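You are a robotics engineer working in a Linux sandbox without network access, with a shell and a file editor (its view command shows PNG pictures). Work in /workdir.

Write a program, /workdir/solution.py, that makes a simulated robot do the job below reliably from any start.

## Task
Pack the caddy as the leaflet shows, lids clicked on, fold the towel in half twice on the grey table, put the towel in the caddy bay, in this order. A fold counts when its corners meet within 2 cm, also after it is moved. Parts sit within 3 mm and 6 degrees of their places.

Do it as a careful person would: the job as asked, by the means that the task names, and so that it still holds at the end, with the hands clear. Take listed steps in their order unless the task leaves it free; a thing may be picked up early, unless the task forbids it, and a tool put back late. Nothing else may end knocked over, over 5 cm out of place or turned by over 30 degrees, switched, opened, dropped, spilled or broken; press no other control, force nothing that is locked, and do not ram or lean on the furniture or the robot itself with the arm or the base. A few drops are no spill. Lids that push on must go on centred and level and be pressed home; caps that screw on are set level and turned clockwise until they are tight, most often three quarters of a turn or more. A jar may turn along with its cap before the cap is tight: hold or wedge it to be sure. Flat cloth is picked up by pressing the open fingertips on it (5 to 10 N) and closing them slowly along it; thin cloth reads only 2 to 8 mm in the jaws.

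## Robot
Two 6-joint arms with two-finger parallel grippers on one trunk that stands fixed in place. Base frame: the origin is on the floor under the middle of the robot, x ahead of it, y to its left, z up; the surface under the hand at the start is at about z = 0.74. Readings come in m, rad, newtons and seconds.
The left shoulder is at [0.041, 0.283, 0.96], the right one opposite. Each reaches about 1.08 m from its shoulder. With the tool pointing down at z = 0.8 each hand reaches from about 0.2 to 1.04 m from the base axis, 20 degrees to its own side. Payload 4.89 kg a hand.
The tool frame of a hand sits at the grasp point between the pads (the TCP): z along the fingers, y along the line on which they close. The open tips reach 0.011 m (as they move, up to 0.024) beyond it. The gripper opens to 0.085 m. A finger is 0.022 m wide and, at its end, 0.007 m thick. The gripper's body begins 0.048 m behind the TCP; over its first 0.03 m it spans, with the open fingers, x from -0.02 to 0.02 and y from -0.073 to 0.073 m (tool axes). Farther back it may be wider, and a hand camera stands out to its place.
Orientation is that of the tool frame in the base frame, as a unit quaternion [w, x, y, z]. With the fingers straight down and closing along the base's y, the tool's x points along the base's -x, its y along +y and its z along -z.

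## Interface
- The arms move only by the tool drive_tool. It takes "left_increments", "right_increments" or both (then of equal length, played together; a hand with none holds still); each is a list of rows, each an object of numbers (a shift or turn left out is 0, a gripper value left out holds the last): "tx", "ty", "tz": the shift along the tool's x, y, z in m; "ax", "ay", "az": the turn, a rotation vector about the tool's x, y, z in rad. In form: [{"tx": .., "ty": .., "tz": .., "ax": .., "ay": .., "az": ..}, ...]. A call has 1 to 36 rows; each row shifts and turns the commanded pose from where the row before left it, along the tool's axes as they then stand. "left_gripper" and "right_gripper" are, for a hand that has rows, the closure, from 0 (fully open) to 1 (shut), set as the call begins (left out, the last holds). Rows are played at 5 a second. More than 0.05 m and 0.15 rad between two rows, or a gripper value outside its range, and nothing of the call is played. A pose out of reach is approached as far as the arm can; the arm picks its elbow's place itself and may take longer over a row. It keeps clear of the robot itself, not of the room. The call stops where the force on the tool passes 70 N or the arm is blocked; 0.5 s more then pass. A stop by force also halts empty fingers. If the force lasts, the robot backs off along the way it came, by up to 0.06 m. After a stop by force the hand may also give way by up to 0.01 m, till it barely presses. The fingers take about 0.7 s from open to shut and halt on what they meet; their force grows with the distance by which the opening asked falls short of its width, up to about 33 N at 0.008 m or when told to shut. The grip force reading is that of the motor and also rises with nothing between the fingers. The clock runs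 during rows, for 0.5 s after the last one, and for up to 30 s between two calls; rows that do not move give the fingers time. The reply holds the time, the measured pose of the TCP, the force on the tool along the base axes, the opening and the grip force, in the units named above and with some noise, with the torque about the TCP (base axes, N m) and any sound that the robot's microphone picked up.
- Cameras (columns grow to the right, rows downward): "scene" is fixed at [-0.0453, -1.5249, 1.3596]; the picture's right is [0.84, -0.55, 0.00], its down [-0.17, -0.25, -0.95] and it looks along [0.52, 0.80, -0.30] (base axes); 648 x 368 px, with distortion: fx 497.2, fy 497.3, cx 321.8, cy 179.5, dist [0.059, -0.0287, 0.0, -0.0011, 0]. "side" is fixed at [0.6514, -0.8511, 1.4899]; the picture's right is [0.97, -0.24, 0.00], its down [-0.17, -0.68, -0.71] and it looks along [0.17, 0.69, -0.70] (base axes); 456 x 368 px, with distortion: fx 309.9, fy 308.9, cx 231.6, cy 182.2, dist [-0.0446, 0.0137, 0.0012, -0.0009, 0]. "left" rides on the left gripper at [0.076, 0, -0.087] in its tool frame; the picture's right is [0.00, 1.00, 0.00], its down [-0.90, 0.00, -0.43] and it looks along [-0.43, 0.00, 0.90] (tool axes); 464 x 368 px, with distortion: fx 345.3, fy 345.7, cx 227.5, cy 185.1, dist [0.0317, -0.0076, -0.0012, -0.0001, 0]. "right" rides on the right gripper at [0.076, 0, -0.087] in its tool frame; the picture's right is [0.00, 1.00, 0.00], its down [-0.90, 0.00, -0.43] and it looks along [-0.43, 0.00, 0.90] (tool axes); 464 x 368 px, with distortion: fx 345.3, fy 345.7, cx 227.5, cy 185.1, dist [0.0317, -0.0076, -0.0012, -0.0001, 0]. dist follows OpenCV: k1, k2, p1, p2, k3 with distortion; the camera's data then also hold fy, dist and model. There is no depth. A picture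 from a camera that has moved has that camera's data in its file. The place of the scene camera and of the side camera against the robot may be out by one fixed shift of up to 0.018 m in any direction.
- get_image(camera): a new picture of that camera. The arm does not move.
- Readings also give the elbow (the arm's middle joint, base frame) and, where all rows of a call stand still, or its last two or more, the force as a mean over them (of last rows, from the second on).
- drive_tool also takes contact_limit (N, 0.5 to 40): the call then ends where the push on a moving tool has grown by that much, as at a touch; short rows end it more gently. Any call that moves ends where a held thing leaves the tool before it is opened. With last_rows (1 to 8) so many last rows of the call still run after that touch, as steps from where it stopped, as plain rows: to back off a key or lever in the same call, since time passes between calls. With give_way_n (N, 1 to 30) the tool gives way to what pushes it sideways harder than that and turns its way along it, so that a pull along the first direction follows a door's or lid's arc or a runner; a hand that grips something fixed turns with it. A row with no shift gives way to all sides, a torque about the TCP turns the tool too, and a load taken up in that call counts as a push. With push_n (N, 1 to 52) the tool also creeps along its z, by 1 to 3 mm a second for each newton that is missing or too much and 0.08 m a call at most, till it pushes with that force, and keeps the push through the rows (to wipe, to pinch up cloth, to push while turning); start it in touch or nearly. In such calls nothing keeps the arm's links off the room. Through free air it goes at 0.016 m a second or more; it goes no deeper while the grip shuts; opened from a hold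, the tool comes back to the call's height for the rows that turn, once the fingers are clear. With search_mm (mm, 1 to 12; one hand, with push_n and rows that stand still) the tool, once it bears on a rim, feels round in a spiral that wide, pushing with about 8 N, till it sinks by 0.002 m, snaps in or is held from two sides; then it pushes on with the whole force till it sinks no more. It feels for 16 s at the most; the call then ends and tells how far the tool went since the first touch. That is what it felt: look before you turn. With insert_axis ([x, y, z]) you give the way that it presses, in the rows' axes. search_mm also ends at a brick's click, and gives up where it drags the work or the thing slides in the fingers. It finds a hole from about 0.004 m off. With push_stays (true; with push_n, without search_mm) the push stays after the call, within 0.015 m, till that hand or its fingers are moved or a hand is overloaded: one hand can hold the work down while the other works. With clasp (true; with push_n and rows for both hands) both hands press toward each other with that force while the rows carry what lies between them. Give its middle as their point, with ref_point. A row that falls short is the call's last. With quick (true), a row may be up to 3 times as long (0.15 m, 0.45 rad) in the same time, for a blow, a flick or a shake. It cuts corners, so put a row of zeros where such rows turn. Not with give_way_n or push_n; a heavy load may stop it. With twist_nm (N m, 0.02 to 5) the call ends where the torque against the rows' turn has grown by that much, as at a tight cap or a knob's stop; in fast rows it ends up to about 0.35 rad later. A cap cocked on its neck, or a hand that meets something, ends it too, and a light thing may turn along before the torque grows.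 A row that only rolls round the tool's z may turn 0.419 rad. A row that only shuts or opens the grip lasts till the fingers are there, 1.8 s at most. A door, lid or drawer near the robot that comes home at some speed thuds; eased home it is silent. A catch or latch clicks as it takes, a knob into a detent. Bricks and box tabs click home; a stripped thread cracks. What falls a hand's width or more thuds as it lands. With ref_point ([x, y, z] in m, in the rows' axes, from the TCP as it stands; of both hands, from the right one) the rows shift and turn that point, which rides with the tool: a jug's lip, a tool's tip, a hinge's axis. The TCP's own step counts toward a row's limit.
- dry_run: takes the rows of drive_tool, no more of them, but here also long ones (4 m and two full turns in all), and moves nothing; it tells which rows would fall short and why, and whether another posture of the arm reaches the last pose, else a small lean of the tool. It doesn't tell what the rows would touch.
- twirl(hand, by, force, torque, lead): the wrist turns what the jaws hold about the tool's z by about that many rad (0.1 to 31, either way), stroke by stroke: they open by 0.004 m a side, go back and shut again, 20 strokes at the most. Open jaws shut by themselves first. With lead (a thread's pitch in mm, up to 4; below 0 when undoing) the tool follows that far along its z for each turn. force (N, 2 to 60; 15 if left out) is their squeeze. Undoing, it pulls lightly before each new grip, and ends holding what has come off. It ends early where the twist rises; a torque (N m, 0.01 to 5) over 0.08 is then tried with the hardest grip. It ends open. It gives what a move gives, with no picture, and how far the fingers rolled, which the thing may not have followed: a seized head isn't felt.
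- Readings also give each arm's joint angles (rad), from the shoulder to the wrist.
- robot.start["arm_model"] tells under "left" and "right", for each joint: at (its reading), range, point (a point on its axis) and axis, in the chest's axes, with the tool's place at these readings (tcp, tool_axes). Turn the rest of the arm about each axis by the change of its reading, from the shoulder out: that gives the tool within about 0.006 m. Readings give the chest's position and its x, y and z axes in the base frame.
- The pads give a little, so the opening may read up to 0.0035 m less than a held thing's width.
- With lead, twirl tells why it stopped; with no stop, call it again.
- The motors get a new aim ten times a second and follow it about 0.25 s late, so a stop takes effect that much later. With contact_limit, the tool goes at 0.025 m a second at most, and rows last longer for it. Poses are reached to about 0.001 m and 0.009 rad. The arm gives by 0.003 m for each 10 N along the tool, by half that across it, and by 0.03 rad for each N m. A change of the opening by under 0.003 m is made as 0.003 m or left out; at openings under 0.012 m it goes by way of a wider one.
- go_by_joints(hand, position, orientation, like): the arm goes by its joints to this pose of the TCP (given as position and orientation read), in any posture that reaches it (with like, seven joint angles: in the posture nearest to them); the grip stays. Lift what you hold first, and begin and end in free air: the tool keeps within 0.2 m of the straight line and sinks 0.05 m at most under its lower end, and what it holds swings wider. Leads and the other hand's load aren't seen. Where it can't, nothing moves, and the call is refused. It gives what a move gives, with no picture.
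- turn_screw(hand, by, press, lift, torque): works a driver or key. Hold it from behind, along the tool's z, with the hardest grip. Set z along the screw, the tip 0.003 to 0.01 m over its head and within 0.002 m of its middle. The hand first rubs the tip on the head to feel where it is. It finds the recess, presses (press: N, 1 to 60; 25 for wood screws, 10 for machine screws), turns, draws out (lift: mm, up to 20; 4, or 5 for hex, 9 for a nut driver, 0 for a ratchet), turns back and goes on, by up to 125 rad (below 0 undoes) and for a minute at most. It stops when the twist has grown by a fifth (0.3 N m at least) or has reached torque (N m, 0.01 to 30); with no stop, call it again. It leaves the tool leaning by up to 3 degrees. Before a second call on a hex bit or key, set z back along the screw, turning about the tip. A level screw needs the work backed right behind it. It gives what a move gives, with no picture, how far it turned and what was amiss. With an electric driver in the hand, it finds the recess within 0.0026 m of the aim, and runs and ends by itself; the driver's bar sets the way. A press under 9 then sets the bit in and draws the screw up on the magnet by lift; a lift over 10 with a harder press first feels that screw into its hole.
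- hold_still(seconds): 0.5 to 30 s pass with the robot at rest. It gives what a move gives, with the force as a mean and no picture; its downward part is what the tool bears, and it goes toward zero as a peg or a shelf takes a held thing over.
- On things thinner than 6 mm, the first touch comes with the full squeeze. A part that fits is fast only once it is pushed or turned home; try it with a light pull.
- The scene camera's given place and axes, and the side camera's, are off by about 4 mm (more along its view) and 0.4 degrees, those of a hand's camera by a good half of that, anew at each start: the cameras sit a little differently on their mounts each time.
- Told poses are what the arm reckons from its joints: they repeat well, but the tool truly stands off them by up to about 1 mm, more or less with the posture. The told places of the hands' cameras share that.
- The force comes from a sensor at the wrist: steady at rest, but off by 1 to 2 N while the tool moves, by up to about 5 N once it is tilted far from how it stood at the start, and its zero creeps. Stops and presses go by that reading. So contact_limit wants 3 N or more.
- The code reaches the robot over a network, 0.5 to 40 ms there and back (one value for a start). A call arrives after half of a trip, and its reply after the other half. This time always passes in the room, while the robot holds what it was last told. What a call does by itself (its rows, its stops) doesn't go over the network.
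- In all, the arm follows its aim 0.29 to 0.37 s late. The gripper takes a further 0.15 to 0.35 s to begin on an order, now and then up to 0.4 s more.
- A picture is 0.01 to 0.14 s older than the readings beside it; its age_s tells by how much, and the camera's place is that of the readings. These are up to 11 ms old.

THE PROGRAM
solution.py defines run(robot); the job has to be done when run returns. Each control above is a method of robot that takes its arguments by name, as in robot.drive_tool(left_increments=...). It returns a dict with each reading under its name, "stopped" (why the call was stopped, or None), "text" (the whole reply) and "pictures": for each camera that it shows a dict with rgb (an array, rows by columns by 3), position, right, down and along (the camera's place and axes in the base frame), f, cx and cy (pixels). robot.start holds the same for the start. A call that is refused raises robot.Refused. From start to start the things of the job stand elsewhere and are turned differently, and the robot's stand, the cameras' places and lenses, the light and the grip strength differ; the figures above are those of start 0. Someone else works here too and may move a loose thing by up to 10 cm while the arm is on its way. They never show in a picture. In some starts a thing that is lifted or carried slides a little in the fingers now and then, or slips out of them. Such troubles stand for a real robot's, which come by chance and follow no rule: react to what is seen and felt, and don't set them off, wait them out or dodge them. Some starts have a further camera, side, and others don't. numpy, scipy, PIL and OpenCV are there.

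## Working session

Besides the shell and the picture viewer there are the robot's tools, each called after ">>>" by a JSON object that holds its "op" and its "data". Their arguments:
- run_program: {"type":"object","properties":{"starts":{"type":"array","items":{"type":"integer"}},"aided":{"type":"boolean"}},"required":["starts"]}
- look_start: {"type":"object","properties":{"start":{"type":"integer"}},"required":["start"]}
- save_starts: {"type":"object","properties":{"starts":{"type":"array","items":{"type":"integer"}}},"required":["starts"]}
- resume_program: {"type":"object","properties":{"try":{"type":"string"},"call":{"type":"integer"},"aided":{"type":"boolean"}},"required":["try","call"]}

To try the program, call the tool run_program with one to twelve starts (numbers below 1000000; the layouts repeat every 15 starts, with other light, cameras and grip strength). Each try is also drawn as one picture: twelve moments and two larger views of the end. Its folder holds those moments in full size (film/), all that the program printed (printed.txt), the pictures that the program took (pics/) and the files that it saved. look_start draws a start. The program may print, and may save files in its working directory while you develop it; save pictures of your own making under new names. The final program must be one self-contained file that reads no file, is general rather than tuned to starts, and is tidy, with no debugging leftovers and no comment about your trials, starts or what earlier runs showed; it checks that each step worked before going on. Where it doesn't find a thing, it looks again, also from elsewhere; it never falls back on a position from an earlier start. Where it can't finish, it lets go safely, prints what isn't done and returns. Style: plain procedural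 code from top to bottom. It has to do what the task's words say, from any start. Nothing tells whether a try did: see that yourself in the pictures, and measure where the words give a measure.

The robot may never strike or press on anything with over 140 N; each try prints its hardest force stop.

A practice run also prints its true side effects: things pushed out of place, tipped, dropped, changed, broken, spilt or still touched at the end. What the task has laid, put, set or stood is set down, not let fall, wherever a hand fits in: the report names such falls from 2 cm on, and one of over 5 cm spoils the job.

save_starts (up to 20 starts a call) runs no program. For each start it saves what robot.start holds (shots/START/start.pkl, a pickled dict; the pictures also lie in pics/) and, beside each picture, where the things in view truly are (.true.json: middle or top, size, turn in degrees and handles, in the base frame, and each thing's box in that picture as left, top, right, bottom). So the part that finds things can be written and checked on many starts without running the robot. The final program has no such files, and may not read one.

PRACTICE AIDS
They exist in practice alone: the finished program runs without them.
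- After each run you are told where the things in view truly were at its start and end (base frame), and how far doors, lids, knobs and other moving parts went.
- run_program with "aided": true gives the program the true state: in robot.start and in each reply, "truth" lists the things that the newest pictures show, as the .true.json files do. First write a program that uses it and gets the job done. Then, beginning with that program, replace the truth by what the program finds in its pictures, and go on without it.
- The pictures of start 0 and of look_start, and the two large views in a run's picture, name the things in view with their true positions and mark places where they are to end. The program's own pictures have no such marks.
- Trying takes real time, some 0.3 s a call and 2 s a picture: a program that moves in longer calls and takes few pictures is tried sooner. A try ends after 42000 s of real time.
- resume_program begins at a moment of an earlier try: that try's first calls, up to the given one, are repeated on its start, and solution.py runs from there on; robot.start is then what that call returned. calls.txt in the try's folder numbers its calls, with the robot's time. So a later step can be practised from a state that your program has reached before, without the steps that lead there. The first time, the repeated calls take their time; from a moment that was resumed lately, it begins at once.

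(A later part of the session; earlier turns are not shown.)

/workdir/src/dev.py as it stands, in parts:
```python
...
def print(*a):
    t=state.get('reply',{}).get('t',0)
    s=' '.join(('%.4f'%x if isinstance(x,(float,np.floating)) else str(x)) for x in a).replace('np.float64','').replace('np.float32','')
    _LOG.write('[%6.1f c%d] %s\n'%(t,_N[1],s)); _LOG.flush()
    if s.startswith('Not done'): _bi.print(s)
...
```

>>> {"op": "run_program", "data": {"starts": [156,157,158,159,160,161,162,163,164,165,166,167], "aided": false}}

```text
start 156: the program ran to its end; ended at 1077 s after 575 calls; force stops 0; side effects: none; picture: runs/046_start156/film.png
truly, at the start (base frame, m): training caddy middle [0.772, -0.348, 0.77], turned -94.0 degrees; caddy divider middle [0.965, -0.274, 0.782], turned -90.0 degrees; caddy divider middle [0.965, -0.31, 0.782], turned -90.0 degrees; caddy divider middle [0.965, -0.346, 0.782], turned -90.0 degrees; black stopwatch middle [0.953, -0.59, 0.75], turned -3.0 degrees; sports bottle middle [1.012, 0.07, 0.81], turned -44.0 degrees; sports bottle middle [0.914, -0.092, 0.81], turned 47.0 degrees; sports bottle middle [0.979, -0.201, 0.81], turned 172.0 degrees; sports bottle middle [0.688, 0.011, 0.81], turned 40.0 degrees; bottle lid middle [0.724, 0.114, 0.757], turned -177.0 degrees; bottle lid middle [0.793, -0.117, 0.757], turned -37.0 degrees; bottle lid middle [0.775, -0.014, 0.757], turned 73.0 degrees; bottle lid middle [0.676, -0.087, 0.757], turned -128.0 degrees; towel middle [0.806, 0.329, 0.756], its own corners [[0.876, 0.424, 0.743], [0.89, 0.267, 0.742], [0.762, 0.206, 0.76], [0.639, 0.424, 0.743]], 43% lying open; grey table top [0.945, -0.075, 0.74], turned -90.0 degrees; caddy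 bay top [0.74, -0.318, 0.744], turned -94.0 degrees
truly, at the end (base frame, m): training caddy middle [0.771, -0.348, 0.77], turned -94.0 degrees; caddy divider middle [0.872, -0.259, 0.782], turned -94.0 degrees; caddy divider middle [0.868, -0.326, 0.782], turned -94.0 degrees; caddy divider middle [0.863, -0.395, 0.782], turned -94.0 degrees; black stopwatch middle [0.704, -0.479, 0.754], turned -94.0 degrees; sports bottle middle [0.874, -0.226, 0.814], turned -72.0 degrees; sports bottle middle [0.869, -0.291, 0.814], turned 32.0 degrees; sports bottle middle [0.865, -0.36, 0.814], turned 163.0 degrees; sports bottle middle [0.86, -0.428, 0.814], turned 56.0 degrees; bottle lid middle [0.874, -0.226, 0.889], turned 149.0 degrees; bottle lid middle [0.869, -0.291, 0.889], turned -57.0 degrees; bottle lid middle [0.865, -0.36, 0.889], turned 49.0 degrees; bottle lid middle [0.86, -0.428, 0.889], turned -151.0 degrees; towel middle [0.749, -0.314, 0.756], its own corners [[0.789, -0.425, 0.767], [0.794, -0.426, 0.747], [0.793, -0.423, 0.754], [0.79, -0.426, 0.76]], 26% lying open; grey table top [0.945, -0.075, 0.74], turned -90.0 degrees; caddy bay top [0.739, -0.318, 0.744], turned -94.0 degrees
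Trying again: the orange bottle slipped out of the fingers
Trying again: the black stopwatch slipped out of the fingers

start 157: the program ran to its end; ended at 866 s after 465 calls; force stops 0; side effects: none; picture: runs/046_start157/film.png
truly, at the start (base frame, m): training caddy middle [0.775, -0.388, 0.77], turned -90.0 degrees; caddy divider middle [0.965, -0.324, 0.782], turned -90.0 degrees; caddy divider middle [0.965, -0.36, 0.782], turned -90.0 degrees; caddy divider middle [0.965, -0.396, 0.782], turned -90.0 degrees; black stopwatch middle [0.98, -0.552, 0.75], turned 24.0 degrees; sports bottle middle [0.862, -0.067, 0.81], turned -95.0 degrees; sports bottle middle [0.851, 0.055, 0.81], turned 44.0 degrees; sports bottle middle [0.785, -0.167, 0.81], turned -14.0 degrees; sports bottle middle [1.007, -0.167, 0.81], turned -51.0 degrees; bottle lid middle [0.705, -0.159, 0.757], turned 174.0 degrees; bottle lid middle [0.972, -0.04, 0.757], turned 36.0 degrees; bottle lid middle [0.725, 0.085, 0.757], turned 111.0 degrees; bottle lid middle [0.721, -0.075, 0.757], turned -37.0 degrees; towel middle [0.804, 0.278, 0.756], its own corners [[0.889, 0.357, 0.743], [0.885, 0.195, 0.743], [0.785, 0.249, 0.786], [0.657, 0.398, 0.743]], 39% lying open; grey table top [0.945, -0.125, 0.74], turned -90.0 degrees; caddy bay top [0.741, -0.36, 0.744], turned -90.0 degrees
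truly, at the end (base frame, m): training caddy middle [0.771, -0.387, 0.77], turned -90.0 degrees; caddy divider middle [0.866, -0.291, 0.782], turned -90.0 degrees; caddy divider middle [0.865, -0.36, 0.782], turned -90.0 degrees; caddy divider middle [0.866, -0.427, 0.782], turned -90.0 degrees; black stopwatch middle [0.712, -0.524, 0.754], turned -90.0 degrees; sports bottle middle [0.864, -0.257, 0.814], turned -111.0 degrees; sports bottle middle [0.866, -0.327, 0.814], turned 24.0 degrees; sports bottle middle [0.866, -0.395, 0.814], turned -23.0 degrees; sports bottle middle [0.866, -0.461, 0.814], turned -57.0 degrees; bottle lid middle [0.864, -0.257, 0.889], turned 148.0 degrees; bottle lid middle [0.866, -0.327, 0.889], turned 22.0 degrees; bottle lid middle [0.866, -0.395, 0.889], turned 83.0 degrees; bottle lid middle [0.866, -0.461, 0.889], turned -54.0 degrees; towel middle [0.746, -0.356, 0.758], its own corners [[0.793, -0.467, 0.757], [0.793, -0.456, 0.752], [0.793, -0.461, 0.747], [0.796, -0.47, 0.763]], 26% lying open; grey table top [0.945, -0.125, 0.74], turned -90.0 degrees; caddy bay top [0.737, -0.36, 0.744], turned -90.0 degrees

start 158: the program ran to its end; ended at 1323 s after 734 calls; force stops 0; side effects: none; picture: runs/046_start158/film.png
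truly, at the start (base frame, m): training caddy middle [0.758, -0.419, 0.77], turned -94.0 degrees; caddy divider middle [0.965, -0.374, 0.782], turned -90.0 degrees; caddy divider middle [0.965, -0.41, 0.782], turned -90.0 degrees; caddy divider middle [0.965, -0.446, 0.782], turned -90.0 degrees; black stopwatch middle [0.969, -0.577, 0.75], turned -159.0 degrees; sports bottle middle [1.054, -0.116, 0.81], turned 69.0 degrees; sports bottle middle [0.78, -0.167, 0.81], turned 89.0 degrees; sports bottle middle [0.988, -0.225, 0.81], turned -112.0 degrees; sports bottle middle [0.814, 0.048, 0.81], turned -127.0 degrees; bottle lid middle [1.032, -0.007, 0.757], turned 54.0 degrees; bottle lid middle [0.912, -0.074, 0.757], turned 152.0 degrees; bottle lid middle [0.712, -0.088, 0.757], turned -63.0 degrees; bottle lid middle [0.657, -0.198, 0.757], turned 26.0 degrees; towel middle [0.79, 0.216, 0.757], its own corners [[0.853, 0.314, 0.743], [0.873, 0.16, 0.742], [0.771, 0.123, 0.783], [0.618, 0.298, 0.743]], 41% lying open; grey table top [0.945, -0.175, 0.74], turned -90.0 degrees; caddy bay top [0.726, -0.389, 0.744], turned -94.0 degrees
truly, at the end (base frame, m): training caddy middle [0.756, -0.421, 0.77], turned -94.0 degrees; caddy divider middle [0.857, -0.332, 0.782], turned -94.0 degrees; caddy divider middle [0.852, -0.4, 0.782], turned -94.0 degrees; caddy divider middle [0.848, -0.468, 0.782], turned -94.0 degrees; black stopwatch middle [0.686, -0.554, 0.754], turned -95.0 degrees; sports bottle middle [0.86, -0.3, 0.814], turned 54.0 degrees; sports bottle middle [0.854, -0.366, 0.814], turned 77.0 degrees; sports bottle middle [0.849, -0.435, 0.814], turned -120.0 degrees; sports bottle middle [0.846, -0.502, 0.814], turned -141.0 degrees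; bottle lid middle [0.86, -0.3, 0.889], turned 34.0 degrees; bottle lid middle [0.854, -0.366, 0.889], turned 134.0 degrees; bottle lid middle [0.849, -0.435, 0.889], turned -85.0 degrees; bottle lid middle [0.846, -0.503, 0.89], turned 73.0 degrees; towel middle [0.73, -0.389, 0.759], its own corners [[0.78, -0.497, 0.747], [0.774, -0.498, 0.764], [0.769, -0.498, 0.759], [0.773, -0.497, 0.753]], 25% lying open; grey table top [0.945, -0.175, 0.74], turned -90.0 degrees; caddy bay top [0.724, -0.391, 0.744], turned -94.0 degrees
Trying again: the caddy isn't where it was seen
Trying again: can't make out a short side of the towel

start 159: the program ran to its end; ended at 807 s after 464 calls; force stops 0; side effects: none; picture: runs/046_start159/film.png
truly, at the start (base frame, m): training caddy middle [0.75, -0.524, 0.77], turned -89.0 degrees; caddy divider middle [0.965, -0.424, 0.782], turned -90.0 degrees; caddy divider middle [0.965, -0.46, 0.782], turned -90.0 degrees; caddy divider middle [0.965, -0.496, 0.782], turned -90.0 degrees; black stopwatch middle [0.886, -0.768, 0.75], turned 74.0 degrees; sports bottle middle [0.857, -0.064, 0.81], turned 41.0 degrees; sports bottle middle [0.923, -0.272, 0.81], turned -129.0 degrees; sports bottle middle [0.995, -0.119, 0.81], turned -101.0 degrees; sports bottle middle [1.016, 0.011, 0.81], turned -29.0 degrees; bottle lid middle [0.723, -0.012, 0.757], turned -169.0 degrees; bottle lid middle [0.73, -0.138, 0.757], turned 172.0 degrees; bottle lid middle [0.823, -0.276, 0.757], turned -6.0 degrees; bottle lid middle [0.652, -0.223, 0.757], turned -81.0 degrees; towel middle [0.788, 0.179, 0.757], its own corners [[0.855, 0.273, 0.744], [0.87, 0.116, 0.742], [0.766, 0.089, 0.79], [0.622, 0.268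, 0.743]], 41% lying open; grey table top [0.945, -0.225, 0.74], turned -90.0 degrees; caddy bay top [0.716, -0.497, 0.744], turned -89.0 degrees
truly, at the end (base frame, m): training caddy middle [0.749, -0.523, 0.77], turned -89.0 degrees; caddy divider middle [0.842, -0.426, 0.782], turned -89.0 degrees; caddy divider middle [0.843, -0.494, 0.782], turned -89.0 degrees; caddy divider middle [0.844, -0.563, 0.782], turned -89.0 degrees; black stopwatch middle [0.691, -0.661, 0.754], turned -89.0 degrees; sports bottle middle [0.841, -0.392, 0.814], turned 27.0 degrees; sports bottle middle [0.844, -0.46, 0.814], turned -129.0 degrees; sports bottle middle [0.843, -0.528, 0.814], turned -109.0 degrees; sports bottle middle [0.845, -0.596, 0.814], turned -48.0 degrees; bottle lid middle [0.841, -0.392, 0.889], turned 154.0 degrees; bottle lid middle [0.844, -0.46, 0.889], turned 161.0 degrees; bottle lid middle [0.843, -0.528, 0.889], turned -6.0 degrees; bottle lid middle [0.845, -0.596, 0.889], turned -87.0 degrees; towel middle [0.723, -0.495, 0.758], its own corners [[0.769, -0.602, 0.758], [0.775, -0.598, 0.753], [0.78, -0.597, 0.747], [0.775, -0.606, 0.765]], 25% lying open; caddy bay top [0.715, -0.497, 0.744], turned -89.0 degrees

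start 160: the program ran to its end; ended at 855 s after 462 calls; force stops 0; side effects: none; picture: runs/046_start160/film.png
truly, at the start (base frame, m): training caddy middle [0.764, -0.369, 0.77], turned -91.0 degrees; caddy divider middle [0.965, -0.274, 0.782], turned -90.0 degrees; caddy divider middle [0.965, -0.31, 0.782], turned -90.0 degrees; caddy divider middle [0.965, -0.346, 0.782], turned -90.0 degrees; black stopwatch middle [0.961, -0.437, 0.75], turned -22.0 degrees; sports bottle middle [0.864, -0.087, 0.81], turned 76.0 degrees; sports bottle middle [0.869, 0.178, 0.81], turned -94.0 degrees; sports bottle middle [1.033, 0.132, 0.81], turned 143.0 degrees; sports bottle middle [0.851, 0.008, 0.81], turned -10.0 degrees; bottle lid middle [0.733, -0.128, 0.757], turned 131.0 degrees; bottle lid middle [0.732, 0.019, 0.757], turned -66.0 degrees; bottle lid middle [0.953, -0.116, 0.757], turned -127.0 degrees; bottle lid middle [0.967, 0.043, 0.757], turned -169.0 degrees; towel middle [0.797, 0.349, 0.756], its own corners [[0.841, 0.455, 0.743], [0.896, 0.293, 0.743], [0.783, 0.316, 0.778], [0.61, 0.401, 0.743]], 42% lying open; grey table top [0.945, -0.075, 0.74], turned -90.0 degrees; caddy bay top [0.731, -0.341, 0.744], turned -91.0 degrees
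truly, at the end (base frame, m): training caddy middle [0.763, -0.367, 0.77], turned -92.0 degrees; caddy divider middle [0.86, -0.274, 0.782], turned -92.0 degrees; caddy divider middle [0.858, -0.342, 0.782], turned -92.0 degrees; caddy divider middle [0.856, -0.41, 0.782], turned -92.0 degrees; black stopwatch middle [0.7, -0.5, 0.754], turned -92.0 degrees; sports bottle middle [0.861, -0.239, 0.814], turned 60.0 degrees; sports bottle middle [0.859, -0.308, 0.814], turned -125.0 degrees; sports bottle middle [0.857, -0.376, 0.814], turned 115.0 degrees; sports bottle middle [0.855, -0.444, 0.814], turned -33.0 degrees; bottle lid middle [0.861, -0.239, 0.889], turned 117.0 degrees; bottle lid middle [0.859, -0.308, 0.889], turned -92.0 degrees; bottle lid middle [0.857, -0.376, 0.889], turned -139.0 degrees; bottle lid middle [0.855, -0.444, 0.889], turned 166.0 degrees; towel middle [0.742, -0.34, 0.757], its own corners [[0.784, -0.454, 0.758], [0.785, -0.448, 0.752], [0.788, -0.448, 0.747], [0.784, -0.452, 0.767]], 26% lying open; grey table top [0.945, -0.075, 0.74], turned -90.0 degrees; caddy bay top [0.73, -0.339, 0.744], turned -92.0 degrees

start 161: the program ran to its end; ended at 904 s after 508 calls; force stops 0; side effects: none; picture: runs/046_start161/film.png
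truly, at the start (base frame, m): training caddy middle [0.778, -0.333, 0.77], turned -88.0 degrees; caddy divider middle [0.965, -0.224, 0.782], turned -90.0 degrees; caddy divider middle [0.965, -0.26, 0.782], turned -90.0 degrees; caddy divider middle [0.965, -0.296, 0.782], turned -90.0 degrees; black stopwatch middle [0.886, -0.586, 0.75], turned -71.0 degrees; sports bottle middle [0.977, -0.112, 0.81], turned -65.0 degrees; sports bottle middle [0.662, 0.051, 0.81], turned -147.0 degrees; sports bottle middle [0.831, 0.045, 0.81], turned -83.0 degrees; sports bottle middle [0.963, 0.119, 0.81], turned -25.0 degrees; bottle lid middle [0.842, 0.18, 0.757], turned 168.0 degrees; bottle lid middle [0.788, -0.094, 0.757], turned -141.0 degrees; bottle lid middle [0.693, 0.184, 0.757], turned -128.0 degrees; bottle lid middle [0.879, -0.054, 0.757], turned 169.0 degrees; towel middle [0.835, 0.397, 0.757], its own corners [[0.86, 0.486, 0.743], [0.942, 0.344, 0.746], [0.829, 0.284, 0.783], [0.651, 0.443, 0.743]], 40% lying open; grey table top [0.945, -0.025, 0.74], turned -90.0 degrees; caddy bay top [0.743, -0.307, 0.744], turned -88.0 degrees
truly, at the end (base frame, m): training caddy middle [0.776, -0.33, 0.77], turned -88.0 degrees; caddy divider middle [0.868, -0.232, 0.782], turned -88.0 degrees; caddy divider middle [0.87, -0.3, 0.782], turned -88.0 degrees; caddy divider middle [0.873, -0.368, 0.782], turned -88.0 degrees; black stopwatch middle [0.723, -0.467, 0.754], turned -88.0 degrees; sports bottle middle [0.867, -0.199, 0.814], turned -75.0 degrees; sports bottle middle [0.869, -0.265, 0.814], turned -174.0 degrees; sports bottle middle [0.871, -0.333, 0.814], turned -105.0 degrees; sports bottle middle [0.873, -0.402, 0.814], turned -44.0 degrees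; bottle lid middle [0.867, -0.199, 0.889], turned 136.0 degrees; bottle lid middle [0.869, -0.265, 0.889], turned -154.0 degrees; bottle lid middle [0.871, -0.333, 0.889], turned -161.0 degrees; bottle lid middle [0.873, -0.402, 0.889], turned 155.0 degrees; towel middle [0.755, -0.301, 0.757], its own corners [[0.8, -0.411, 0.758], [0.805, -0.409, 0.75], [0.811, -0.404, 0.747], [0.805, -0.407, 0.765]], 25% lying open; grey table top [0.945, -0.025, 0.74], turned -90.0 degrees; caddy bay top [0.741, -0.304, 0.744], turned -88.0 degrees
Trying again: the stopwatch doesn't lie right in its pocket

start 162: the program ran to its end; ended at 898 s after 488 calls; force stops 0; side effects: none; picture: runs/046_start162/film.png
truly, at the start (base frame, m): training caddy middle [0.761, -0.395, 0.77], turned -84.0 degrees; caddy divider middle [0.965, -0.224, 0.782], turned -90.0 degrees; caddy divider middle [0.965, -0.26, 0.782], turned -90.0 degrees; caddy divider middle [0.965, -0.296, 0.782], turned -90.0 degrees; black stopwatch middle [0.972, -0.38, 0.75], turned -154.0 degrees; sports bottle middle [0.725, -0.128, 0.81], turned -108.0 degrees; sports bottle middle [0.799, -0.015, 0.81], turned 115.0 degrees; sports bottle middle [1.038, -0.076, 0.81], turned 89.0 degrees; sports bottle middle [0.92, -0.006, 0.81], turned 98.0 degrees; bottle lid middle [0.878, 0.157, 0.757], turned -149.0 degrees; bottle lid middle [0.732, 0.133, 0.757], turned -67.0 degrees; bottle lid middle [0.675, -0.007, 0.757], turned -171.0 degrees; bottle lid middle [0.897, -0.099, 0.757], turned 44.0 degrees; towel middle [0.859, 0.318, 0.756], its own corners [[0.93, 0.416, 0.743], [0.938, 0.256, 0.743], [0.853, 0.263, 0.773], [0.692, 0.411, 0.743]], 41% lying open; grey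 table top [0.945, -0.025, 0.74], turned -90.0 degrees; caddy bay top [0.724, -0.372, 0.744], turned -84.0 degrees
truly, at the end (base frame, m): training caddy middle [0.76, -0.395, 0.77], turned -83.0 degrees; caddy divider middle [0.843, -0.289, 0.782], turned -83.0 degrees; caddy divider middle [0.85, -0.356, 0.782], turned -83.0 degrees; caddy divider middle [0.859, -0.424, 0.782], turned -83.0 degrees; black stopwatch middle [0.716, -0.537, 0.754], turned -83.0 degrees; sports bottle middle [0.839, -0.255, 0.814], turned -115.0 degrees; sports bottle middle [0.846, -0.322, 0.814], turned 107.0 degrees; sports bottle middle [0.853, -0.39, 0.814], turned 81.0 degrees; sports bottle middle [0.861, -0.457, 0.814], turned 87.0 degrees; bottle lid middle [0.839, -0.255, 0.889], turned -173.0 degrees; bottle lid middle [0.846, -0.322, 0.889], turned -92.0 degrees; bottle lid middle [0.853, -0.39, 0.889], turned 172.0 degrees; bottle lid middle [0.861, -0.457, 0.889], turned 38.0 degrees; towel middle [0.736, -0.366, 0.757], its own corners [[0.789, -0.468, 0.759], [0.798, -0.469, 0.753], [0.799, -0.467, 0.747], [0.795, -0.465, 0.763]], 26% lying open; grey table top [0.945, -0.025, 0.74], turned -90.0 degrees; caddy bay top [0.723, -0.372, 0.744], turned -83.0 degrees
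Trying again: missed the black stopwatch

start 163: the program ran to its end; ended at 795 s after 429 calls; force stops 0; side effects: none; picture: runs/046_start163/film.png
truly, at the start (base frame, m): training caddy middle [0.766, -0.478, 0.77], turned -89.0 degrees; caddy divider middle [0.965, -0.424, 0.782], turned -90.0 degrees; caddy divider middle [0.965, -0.46, 0.782], turned -90.0 degrees; caddy divider middle [0.965, -0.496, 0.782], turned -90.0 degrees; black stopwatch middle [0.902, -0.708, 0.75], turned 11.0 degrees; sports bottle middle [0.904, -0.064, 0.81], turned 96.0 degrees; sports bottle middle [0.861, -0.235, 0.81], turned -55.0 degrees; sports bottle middle [0.701, -0.241, 0.81], turned 72.0 degrees; sports bottle middle [0.947, -0.194, 0.81], turned -88.0 degrees; bottle lid middle [0.777, -0.143, 0.757], turned 144.0 degrees; bottle lid middle [0.98, -0.276, 0.757], turned -65.0 degrees; bottle lid middle [0.669, -0.055, 0.757], turned -155.0 degrees; bottle lid middle [0.802, -0.037, 0.757], turned -94.0 degrees; towel middle [0.823, 0.186, 0.758], its own corners [[0.888, 0.278, 0.743], [0.902, 0.12, 0.743], [0.806, 0.121, 0.809], [0.657, 0.267, 0.743]], 39% lying open; grey table top [0.945, -0.225, 0.74], turned -90.0 degrees; caddy bay top [0.732, -0.451, 0.744], turned -89.0 degrees
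truly, at the end (base frame, m): training caddy middle [0.767, -0.478, 0.77], turned -90.0 degrees; caddy divider middle [0.861, -0.382, 0.782], turned -90.0 degrees; caddy divider middle [0.862, -0.45, 0.782], turned -89.0 degrees; caddy divider middle [0.862, -0.518, 0.782], turned -89.0 degrees; black stopwatch middle [0.71, -0.614, 0.754], turned -90.0 degrees; sports bottle middle [0.862, -0.347, 0.814], turned 81.0 degrees; sports bottle middle [0.861, -0.417, 0.814], turned -59.0 degrees; sports bottle middle [0.863, -0.483, 0.814], turned 71.0 degrees; sports bottle middle [0.863, -0.553, 0.814], turned -94.0 degrees; bottle lid middle [0.862, -0.347, 0.889], turned 133.0 degrees; bottle lid middle [0.861, -0.417, 0.889], turned -65.0 degrees; bottle lid middle [0.863, -0.483, 0.889], turned -174.0 degrees; bottle lid middle [0.863, -0.553, 0.889], turned -111.0 degrees; towel middle [0.743, -0.449, 0.758], its own corners [[0.791, -0.559, 0.757], [0.796, -0.55, 0.753], [0.796, -0.552, 0.747], [0.793, -0.56, 0.766]], 26% lying open; grey table top [0.945, -0.225, 0.74], turned -90.0 degrees; caddy bay top [0.733, -0.451, 0.744], turned -90.0 degrees

start 164: the program ran to its end; ended at 741 s after 418 calls; force stops 0; side effects: none; picture: runs/046_start164/film.png
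truly, at the start (base frame, m): training caddy middle [0.758, -0.336, 0.77], turned -88.0 degrees; caddy divider middle [0.965, -0.274, 0.782], turned -90.0 degrees; caddy divider middle [0.965, -0.31, 0.782], turned -90.0 degrees; caddy divider middle [0.965, -0.346, 0.782], turned -90.0 degrees; black stopwatch middle [0.973, -0.443, 0.75], turned 143.0 degrees; sports bottle middle [1.017, -0.045, 0.81], turned -141.0 degrees; sports bottle middle [0.73, -0.088, 0.81], turned -31.0 degrees; sports bottle middle [0.828, -0.101, 0.81], turned 156.0 degrees; sports bottle middle [0.698, 0.025, 0.81], turned 102.0 degrees; bottle lid middle [0.998, 0.134, 0.757], turned 96.0 degrees; bottle lid middle [0.965, -0.191, 0.757], turned 130.0 degrees; bottle lid middle [0.908, 0.125, 0.757], turned 125.0 degrees; bottle lid middle [0.823, 0.003, 0.757], turned -69.0 degrees; towel middle [0.798, 0.34, 0.756], its own corners [[0.864, 0.443, 0.743], [0.878, 0.291, 0.742], [0.72, 0.184, 0.743], [0.653, 0.434, 0.743]], 41% lying open; grey table top [0.945, -0.075, 0.74], turned -90.0 degrees; caddy bay top [0.723, -0.309, 0.744], turned -88.0 degrees
truly, at the end (base frame, m): training caddy middle [0.758, -0.336, 0.77], turned -88.0 degrees; caddy divider middle [0.849, -0.237, 0.782], turned -88.0 degrees; caddy divider middle [0.852, -0.305, 0.782], turned -88.0 degrees; caddy divider middle [0.854, -0.373, 0.782], turned -88.0 degrees; black stopwatch middle [0.973, -0.443, 0.75], turned 143.0 degrees; sports bottle middle [0.85, -0.204, 0.814], turned -153.0 degrees; sports bottle middle [0.849, -0.272, 0.814], turned -44.0 degrees; sports bottle middle [0.852, -0.339, 0.814], turned 145.0 degrees; sports bottle middle [0.855, -0.407, 0.814], turned 79.0 degrees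; bottle lid middle [0.891, -0.132, 0.755], turned -39.0 degrees; bottle lid middle [0.849, -0.272, 0.889], turned 127.0 degrees; bottle lid middle [0.852, -0.339, 0.889], turned 98.0 degrees; bottle lid middle [0.855, -0.407, 0.889], turned -77.0 degrees; towel middle [0.798, 0.34, 0.756], its own corners [[0.864, 0.443, 0.743], [0.878, 0.291, 0.742], [0.72, 0.184, 0.743], [0.653, 0.434, 0.743]], 41% lying open; grey table top [0.945, -0.075, 0.74], turned -90.0 degrees; caddy bay top [0.723, -0.309, 0.744], turned -88.0 degrees
Trying again: the grey divider slipped out of the fingers
Trying again: the red lid slipped out of the fingers
Trying again: the fingers met something at the red lid
Trying again: the fingers met something at the red lid
Trying again: the fingers met something at the red lid
Trying again: missed the red lid
Stopped: gave up after several tries
Not done: clicking the lids on; putting in the stopwatch; folding the towel and laying it in the bay

start 165: the program ran to its end; ended at 764 s after 412 calls; force stops 0; side effects: none; picture: runs/046_start165/film.png
truly, at the start (base frame, m): training caddy middle [0.761, -0.401, 0.77], turned -96.0 degrees; caddy divider middle [0.965, -0.324, 0.782], turned -90.0 degrees; caddy divider middle [0.965, -0.36, 0.782], turned -90.0 degrees; caddy divider middle [0.965, -0.396, 0.782], turned -90.0 degrees; black stopwatch middle [0.979, -0.492, 0.75], turned 51.0 degrees; sports bottle middle [0.974, -0.049, 0.81], turned -85.0 degrees; sports bottle middle [0.888, 0.075, 0.81], turned -27.0 degrees; sports bottle middle [0.688, -0.097, 0.81], turned 63.0 degrees; sports bottle middle [0.865, -0.153, 0.81], turned 165.0 degrees; bottle lid middle [0.695, 0.067, 0.757], turned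 -177.0 degrees; bottle lid middle [0.953, -0.163, 0.757], turned 137.0 degrees; bottle lid middle [0.793, 0.036, 0.757], turned -35.0 degrees; bottle lid middle [0.786, -0.068, 0.757], turned 29.0 degrees; towel middle [0.829, 0.267, 0.755], its own corners [[0.89, 0.35, 0.743], [0.908, 0.199, 0.743], [0.805, 0.198, 0.796], [0.672, 0.371, 0.743]], 42% lying open; grey table top [0.945, -0.125, 0.74], turned -90.0 degrees; caddy bay top [0.73, -0.37, 0.744], turned -96.0 degrees
truly, at the end (base frame, m): training caddy middle [0.76, -0.403, 0.77], turned -96.0 degrees; caddy divider middle [0.864, -0.319, 0.782], turned -96.0 degrees; caddy divider middle [0.857, -0.386, 0.782], turned -96.0 degrees; caddy divider middle [0.849, -0.454, 0.782], turned -96.0 degrees; black stopwatch middle [0.686, -0.531, 0.754], turned -97.0 degrees; sports bottle middle [0.868, -0.285, 0.814], turned -105.0 degrees; sports bottle middle [0.862, -0.353, 0.814], turned -57.0 degrees; sports bottle middle [0.853, -0.422, 0.814], turned 40.0 degrees; sports bottle middle [0.846, -0.489, 0.814], turned 149.0 degrees; bottle lid middle [0.868, -0.285, 0.889], turned 149.0 degrees; bottle lid middle [0.862, -0.353, 0.889], turned 123.0 degrees; bottle lid middle [0.853, -0.422, 0.889], turned -64.0 degrees; bottle lid middle [0.846, -0.489, 0.889], turned 7.0 degrees; towel middle [0.74, -0.37, 0.757], its own corners [[0.78, -0.484, 0.76], [0.775, -0.483, 0.753], [0.778, -0.48, 0.747], [0.778, -0.482, 0.766]], 26% lying open; grey table top [0.945, -0.125, 0.74], turned -90.0 degrees; caddy bay top [0.729, -0.372, 0.744], turned -96.0 degrees

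start 166: the program ran to its end; ended at 861 s after 453 calls; force stops 0; side effects: none; picture: runs/046_start166/film.png
truly, at the start (base frame, m): training caddy middle [0.761, -0.446, 0.77], turned -94.0 degrees; caddy divider middle [0.965, -0.374, 0.782], turned -90.0 degrees; caddy divider middle [0.965, -0.41, 0.782], turned -90.0 degrees; caddy divider middle [0.965, -0.446, 0.782], turned -90.0 degrees; black stopwatch middle [0.991, -0.564, 0.75], turned 61.0 degrees; sports bottle middle [1.068, 0.045, 0.81], turned -91.0 degrees; sports bottle middle [1.016, -0.297, 0.81], turned 11.0 degrees; sports bottle middle [0.755, 0.022, 0.81], turned 39.0 degrees; sports bottle middle [0.969, -0.03, 0.81], turned -19.0 degrees; bottle lid middle [0.688, -0.177, 0.757], turned 40.0 degrees; bottle lid middle [0.868, -0.135, 0.757], turned -15.0 degrees; bottle lid middle [0.775, -0.079, 0.757], turned 149.0 degrees; bottle lid middle [0.83, -0.22, 0.757], turned -128.0 degrees; towel middle [0.798, 0.245, 0.756], its own corners [[0.873, 0.335, 0.746], [0.881, 0.179, 0.743], [0.746, 0.131, 0.762], [0.642, 0.351, 0.743]], 42% lying open; grey table top [0.945, -0.175, 0.74], turned -90.0 degrees; caddy bay top [0.73, -0.416, 0.744], turned -94.0 degrees
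truly, at the end (base frame, m): training caddy middle [0.761, -0.446, 0.77], turned -94.0 degrees; caddy divider middle [0.863, -0.358, 0.782], turned -94.0 degrees; caddy divider middle [0.858, -0.425, 0.782], turned -94.0 degrees; caddy divider middle [0.853, -0.493, 0.782], turned -94.0 degrees; black stopwatch middle [0.691, -0.577, 0.754], turned -94.0 degrees; sports bottle middle [0.865, -0.324, 0.814], turned -114.0 degrees; sports bottle middle [0.859, -0.39, 0.814], turned 7.0 degrees; sports bottle middle [0.854, -0.458, 0.814], turned 11.0 degrees; sports bottle middle [0.851, -0.527, 0.814], turned -39.0 degrees; bottle lid middle [0.865, -0.324, 0.889], turned 25.0 degrees; bottle lid middle [0.859, -0.39, 0.889], turned -29.0 degrees; bottle lid middle [0.854, -0.458, 0.889], turned 125.0 degrees; bottle lid middle [0.851, -0.527, 0.889], turned -91.0 degrees; towel middle [0.741, -0.413, 0.757], its own corners [[0.785, -0.52, 0.76], [0.776, -0.526, 0.752], [0.781, -0.528, 0.747], [0.777, -0.524, 0.767]], 26% lying open; grey table top [0.945, -0.175, 0.74], turned -90.0 degrees; caddy bay top [0.729, -0.416, 0.744], turned -94.0 degrees

start 167: the program ran to its end; ended at 808 s after 453 calls; force stops 0; side effects: none; picture: runs/046_start167/film.png
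truly, at the start (base frame, m): training caddy middle [0.769, -0.433, 0.77], turned -94.0 degrees; caddy divider middle [0.965, -0.324, 0.782], turned -90.0 degrees; caddy divider middle [0.965, -0.36, 0.782], turned -90.0 degrees; caddy divider middle [0.965, -0.396, 0.782], turned -90.0 degrees; black stopwatch middle [0.969, -0.593, 0.75], turned -96.0 degrees; sports bottle middle [0.823, 0.06, 0.81], turned 23.0 degrees; sports bottle middle [0.989, -0.078, 0.81], turned 22.0 degrees; sports bottle middle [0.656, -0.039, 0.81], turned -32.0 degrees; sports bottle middle [1.054, 0.056, 0.81], turned 107.0 degrees; bottle lid middle [0.668, 0.046, 0.757], turned 158.0 degrees; bottle lid middle [0.77, -0.057, 0.757], turned -74.0 degrees; bottle lid middle [0.918, -0.17, 0.757], turned -143.0 degrees; bottle lid middle [0.69, -0.134, 0.757], turned -141.0 degrees; towel middle [0.854, 0.268, 0.756], its own corners [[0.921, 0.364, 0.743], [0.934, 0.206, 0.743], [0.834, 0.229, 0.787], [0.688, 0.36, 0.743]], 41% lying open; grey table top [0.945, -0.125, 0.74], turned -90.0 degrees; caddy bay top [0.737, -0.403, 0.744], turned -94.0 degrees
truly, at the end (base frame, m): training caddy middle [0.767, -0.431, 0.77], turned -94.0 degrees; caddy divider middle [0.868, -0.343, 0.782], turned -94.0 degrees; caddy divider middle [0.864, -0.41, 0.782], turned -94.0 degrees; caddy divider middle [0.859, -0.479, 0.782], turned -94.0 degrees; black stopwatch middle [0.699, -0.563, 0.754], turned -94.0 degrees; sports bottle middle [0.871, -0.309, 0.814], turned -6.0 degrees; sports bottle middle [0.867, -0.376, 0.814], turned 4.0 degrees; sports bottle middle [0.861, -0.444, 0.814], turned -57.0 degrees; sports bottle middle [0.856, -0.511, 0.814], turned 77.0 degrees; bottle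 lid middle [0.871, -0.309, 0.889], turned 125.0 degrees; bottle lid middle [0.867, -0.376, 0.889], turned -95.0 degrees; bottle lid middle [0.861, -0.444, 0.889], turned -155.0 degrees; bottle lid middle [0.856, -0.511, 0.889], turned -159.0 degrees; towel middle [0.745, -0.401, 0.757], its own corners [[0.783, -0.517, 0.759], [0.786, -0.514, 0.753], [0.791, -0.509, 0.747], [0.783, -0.512, 0.767]], 25% lying open; grey table top [0.945, -0.125, 0.74], turned -90.0 degrees; caddy bay top [0.735, -0.401, 0.744], turned -94.0 degrees
```

```bash
cd /workdir && md5sum solution.py final_046.py && cat > ev46.py <<'E'
import numpy as np
D={156:([[.872,-.259],[.868,-.326],[.863,-.395]],[.704,-.479],[[.874,-.226],[.869,-.291],[.865,-.36],[.86,-.428]],[[0.789,-0.425,0.767],[0.794,-0.426,0.747],[0.793,-0.423,0.754],[0.79,-0.426,0.76]]),
157:([[.866,-.291],[.865,-.36],[.866,-.427]],[.712,-.524],[[.864,-.257],[.866,-.327],[.866,-.395],[.866,-.461]],[[0.793,-0.467,0.757],[0.793,-0.456,0.752],[0.793,-0.461,0.747],[0.796,-0.47,0.763]]),
158:([[.857,-.332],[.852,-.4],[.848,-.468]],[.686,-.554],[[.86,-.3],[.854,-.366],[.849,-.435],[.846,-.502]],[[0.78,-0.497,0.747],[0.774,-0.498,0.764],[0.769,-0.498,0.759],[0.773,-0.497,0.753]]),
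159:([[.842,-.426],[.843,-.494],[.844,-.563]],[.691,-.661],[[.841,-.392],[.844,-.46],[.843,-.528],[.845,-.596]],[[0.769,-0.602,0.758],[0.775,-0.598,0.753],[0.78,-0.597,0.747],[0.775,-0.606,0.765]]),
160:([[.86,-.274],[.858,-.342],[.856,-.41]],[.7,-.5],[[.861,-.239],[.859,-.308],[.857,-.376],[.855,-.444]],[[0.784,-0.454,0.758],[0.785,-0.448,0.752],[0.788,-0.448,0.747],[0.784,-0.452,0.767]]),
161:([[.868,-.232],[.87,-.3],[.873,-.368]],[.723,-.467],[[.867,-.199],[.869,-.265],[.871,-.333],[.873,-.402]],[[0.8,-0.411,0.758],[0.805,-0.409,0.75],[0.811,-0.404,0.747],[0.805,-0.407,0.765]]),
162:([[.843,-.289],[.85,-.356],[.859,-.424]],[.716,-.537],[[.839,-.255],[.846,-.322],[.853,-.39],[.861,-.457]],[[0.789,-0.468,0.759],[0.798,-0.469,0.753],[0.799,-0.467,0.747],[0.795,-0.465,0.763]]),
163:([[.861,-.382],[.862,-.45],[.862,-.518]],[.71,-.614],[[.862,-.347],[.861,-.417],[.863,-.483],[.863,-.553]],[[0.791,-0.559,0.757],[0.796,-0.55,0.753],[0.796,-0.552,0.747],[0.793,-0.56,0.766]]),
165:([[.864,-.319],[.857,-.386],[.849,-.454]],[.686,-.531],[[.868,-.285],[.862,-.353],[.853,-.422],[.846,-.489]],[[0.78,-0.484,0.76],[0.775,-0.483,0.753],[0.778,-0.48,0.747],[0.778,-0.482,0.766]]),
166:([[.863,-.358],[.858,-.425],[.853,-.493]],[.691,-.577],[[.865,-.324],[.859,-.39],[.854,-.458],[.851,-.527]],[[0.785,-0.52,0.76],[0.776,-0.526,0.752],[0.781,-0.528,0.747],[0.777,-0.524,0.767]]),
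167:([[.868,-.343],[.864,-.41],[.859,-.479]],[.699,-.563],[[.871,-.309],[.867,-.376],[.861,-.444],[.856,-.511]],[[0.783,-0.517,0.759],[0.786,-0.514,0.753],[0.791,-0.509,0.747],[0.783,-0.512,0.767]])}
for s,(dv,w,b,c) in D.items():
    dv,w,b,c=map(np.array,(dv,w,b,c))
    v=dv[0]-dv[2]; v/=np.linalg.norm(v); u=np.array([v[1],-v[0]]); m=dv.mean(0)
    be=[np.linalg.norm(b[k]-m-(1.5-k)*.068*v)*1000 for k in range(4)]
    we=np.linalg.norm(w-(m+(-.0253-.1286)*u-.1635*v))*1000
    d=c[:,None]-c
    print(s,'bottles',np.round(be,1),'watch %.1f'%we,'corners xy %.1f  3d %.1f'%(1000*np.linalg.norm(d[...,:2],axis=-1).max(),1000*np.linalg.norm(d,axis=-1).max()))
E
python3 ev46.py
ls runs/046_start164 runs/046_start164/pics | tail -70; tail -5 runs/046_start164/calls.txt
```

```text
68cb7becfc715385b6c7e2a02c44298c  solution.py
68cb7becfc715385b6c7e2a02c44298c  final_046.py
156 bottles [1.2 2.  0.7 1. ] watch 0.9 corners xy 5.1  3d 20.6
157 bottles [1.7 1.7 1.7 0.5] watch 1.2 corners xy 14.3  3d 18.6
158 bottles [2.  0.6 1.5 0.5] watch 2.2 corners xy 11.0  3d 18.1
159 bottles [0.6 1.5 0.6 0.6] watch 1.1 corners xy 12.1  3d 20.7
160 bottles [1. 0. 0. 0.] watch 1.1 corners xy 7.2  3d 20.8
161 bottles [1.  1.  1.1 1.1] watch 2.1 corners xy 13.0  3d 19.2
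162 bottles [0.3 0.9 1.7 1.8] watch 1.1 corners xy 10.0  3d 16.6
163 bottles [1.5 1.1 1.5 1.2] watch 1.2 corners xy 10.4  3d 20.8
165 bottles [0.1 1.6 1.9 1.4] watch 0.9 corners xy 5.1  3d 19.1
166 bottles [0.7 2.1 1.9 0.5] watch 1.4 corners xy 10.8  3d 20.8
167 bottles [0.6 1.3 0.7 1.7] watch 0.7 corners xy 11.3  3d 21.7
374_right.json
374_right.png
376_right.json
376_right.png
378_right.json
378_right.png
381_right.json
381_right.png
383_right.json
383_right.png
391_right.json
391_right.png
393_right.json
393_right.png
395_right.json
395_right.png
398_right.json
398_right.png
400_right.json
400_right.png
402_right.json
402_right.png
404_right.json
404_right.png
406_right.json
406_right.png
408_right.json
408_right.png
410_right.json
410_right.png
412_right.json
412_right.png
414_right.json
414_right.png
416_right.json
416_right.png
419_right.json
419_right.png
427_right.json
427_right.png
429_right.json
429_right.png
431_right.json
431_right.png
433_right.json
433_right.png
435_right.json
435_right.png
438_right.json
438_right.png
440_right.json
440_right.png
450_right.json
450_right.png
452_right.json
452_right.png
454_right.json
454_right.png
456_right.json
456_right.png
459_right.json
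459_right.png
461_right.json
461_right.png
463_right.json
463_right.png
465_right.json
465_right.png
467_right.json
467_right.png
414 735.8 s drive_tool
415 735.8 s get_image
416 739.5 s drive_tool
417 739.5 s get_image
418 740.7 s drive_tool
```

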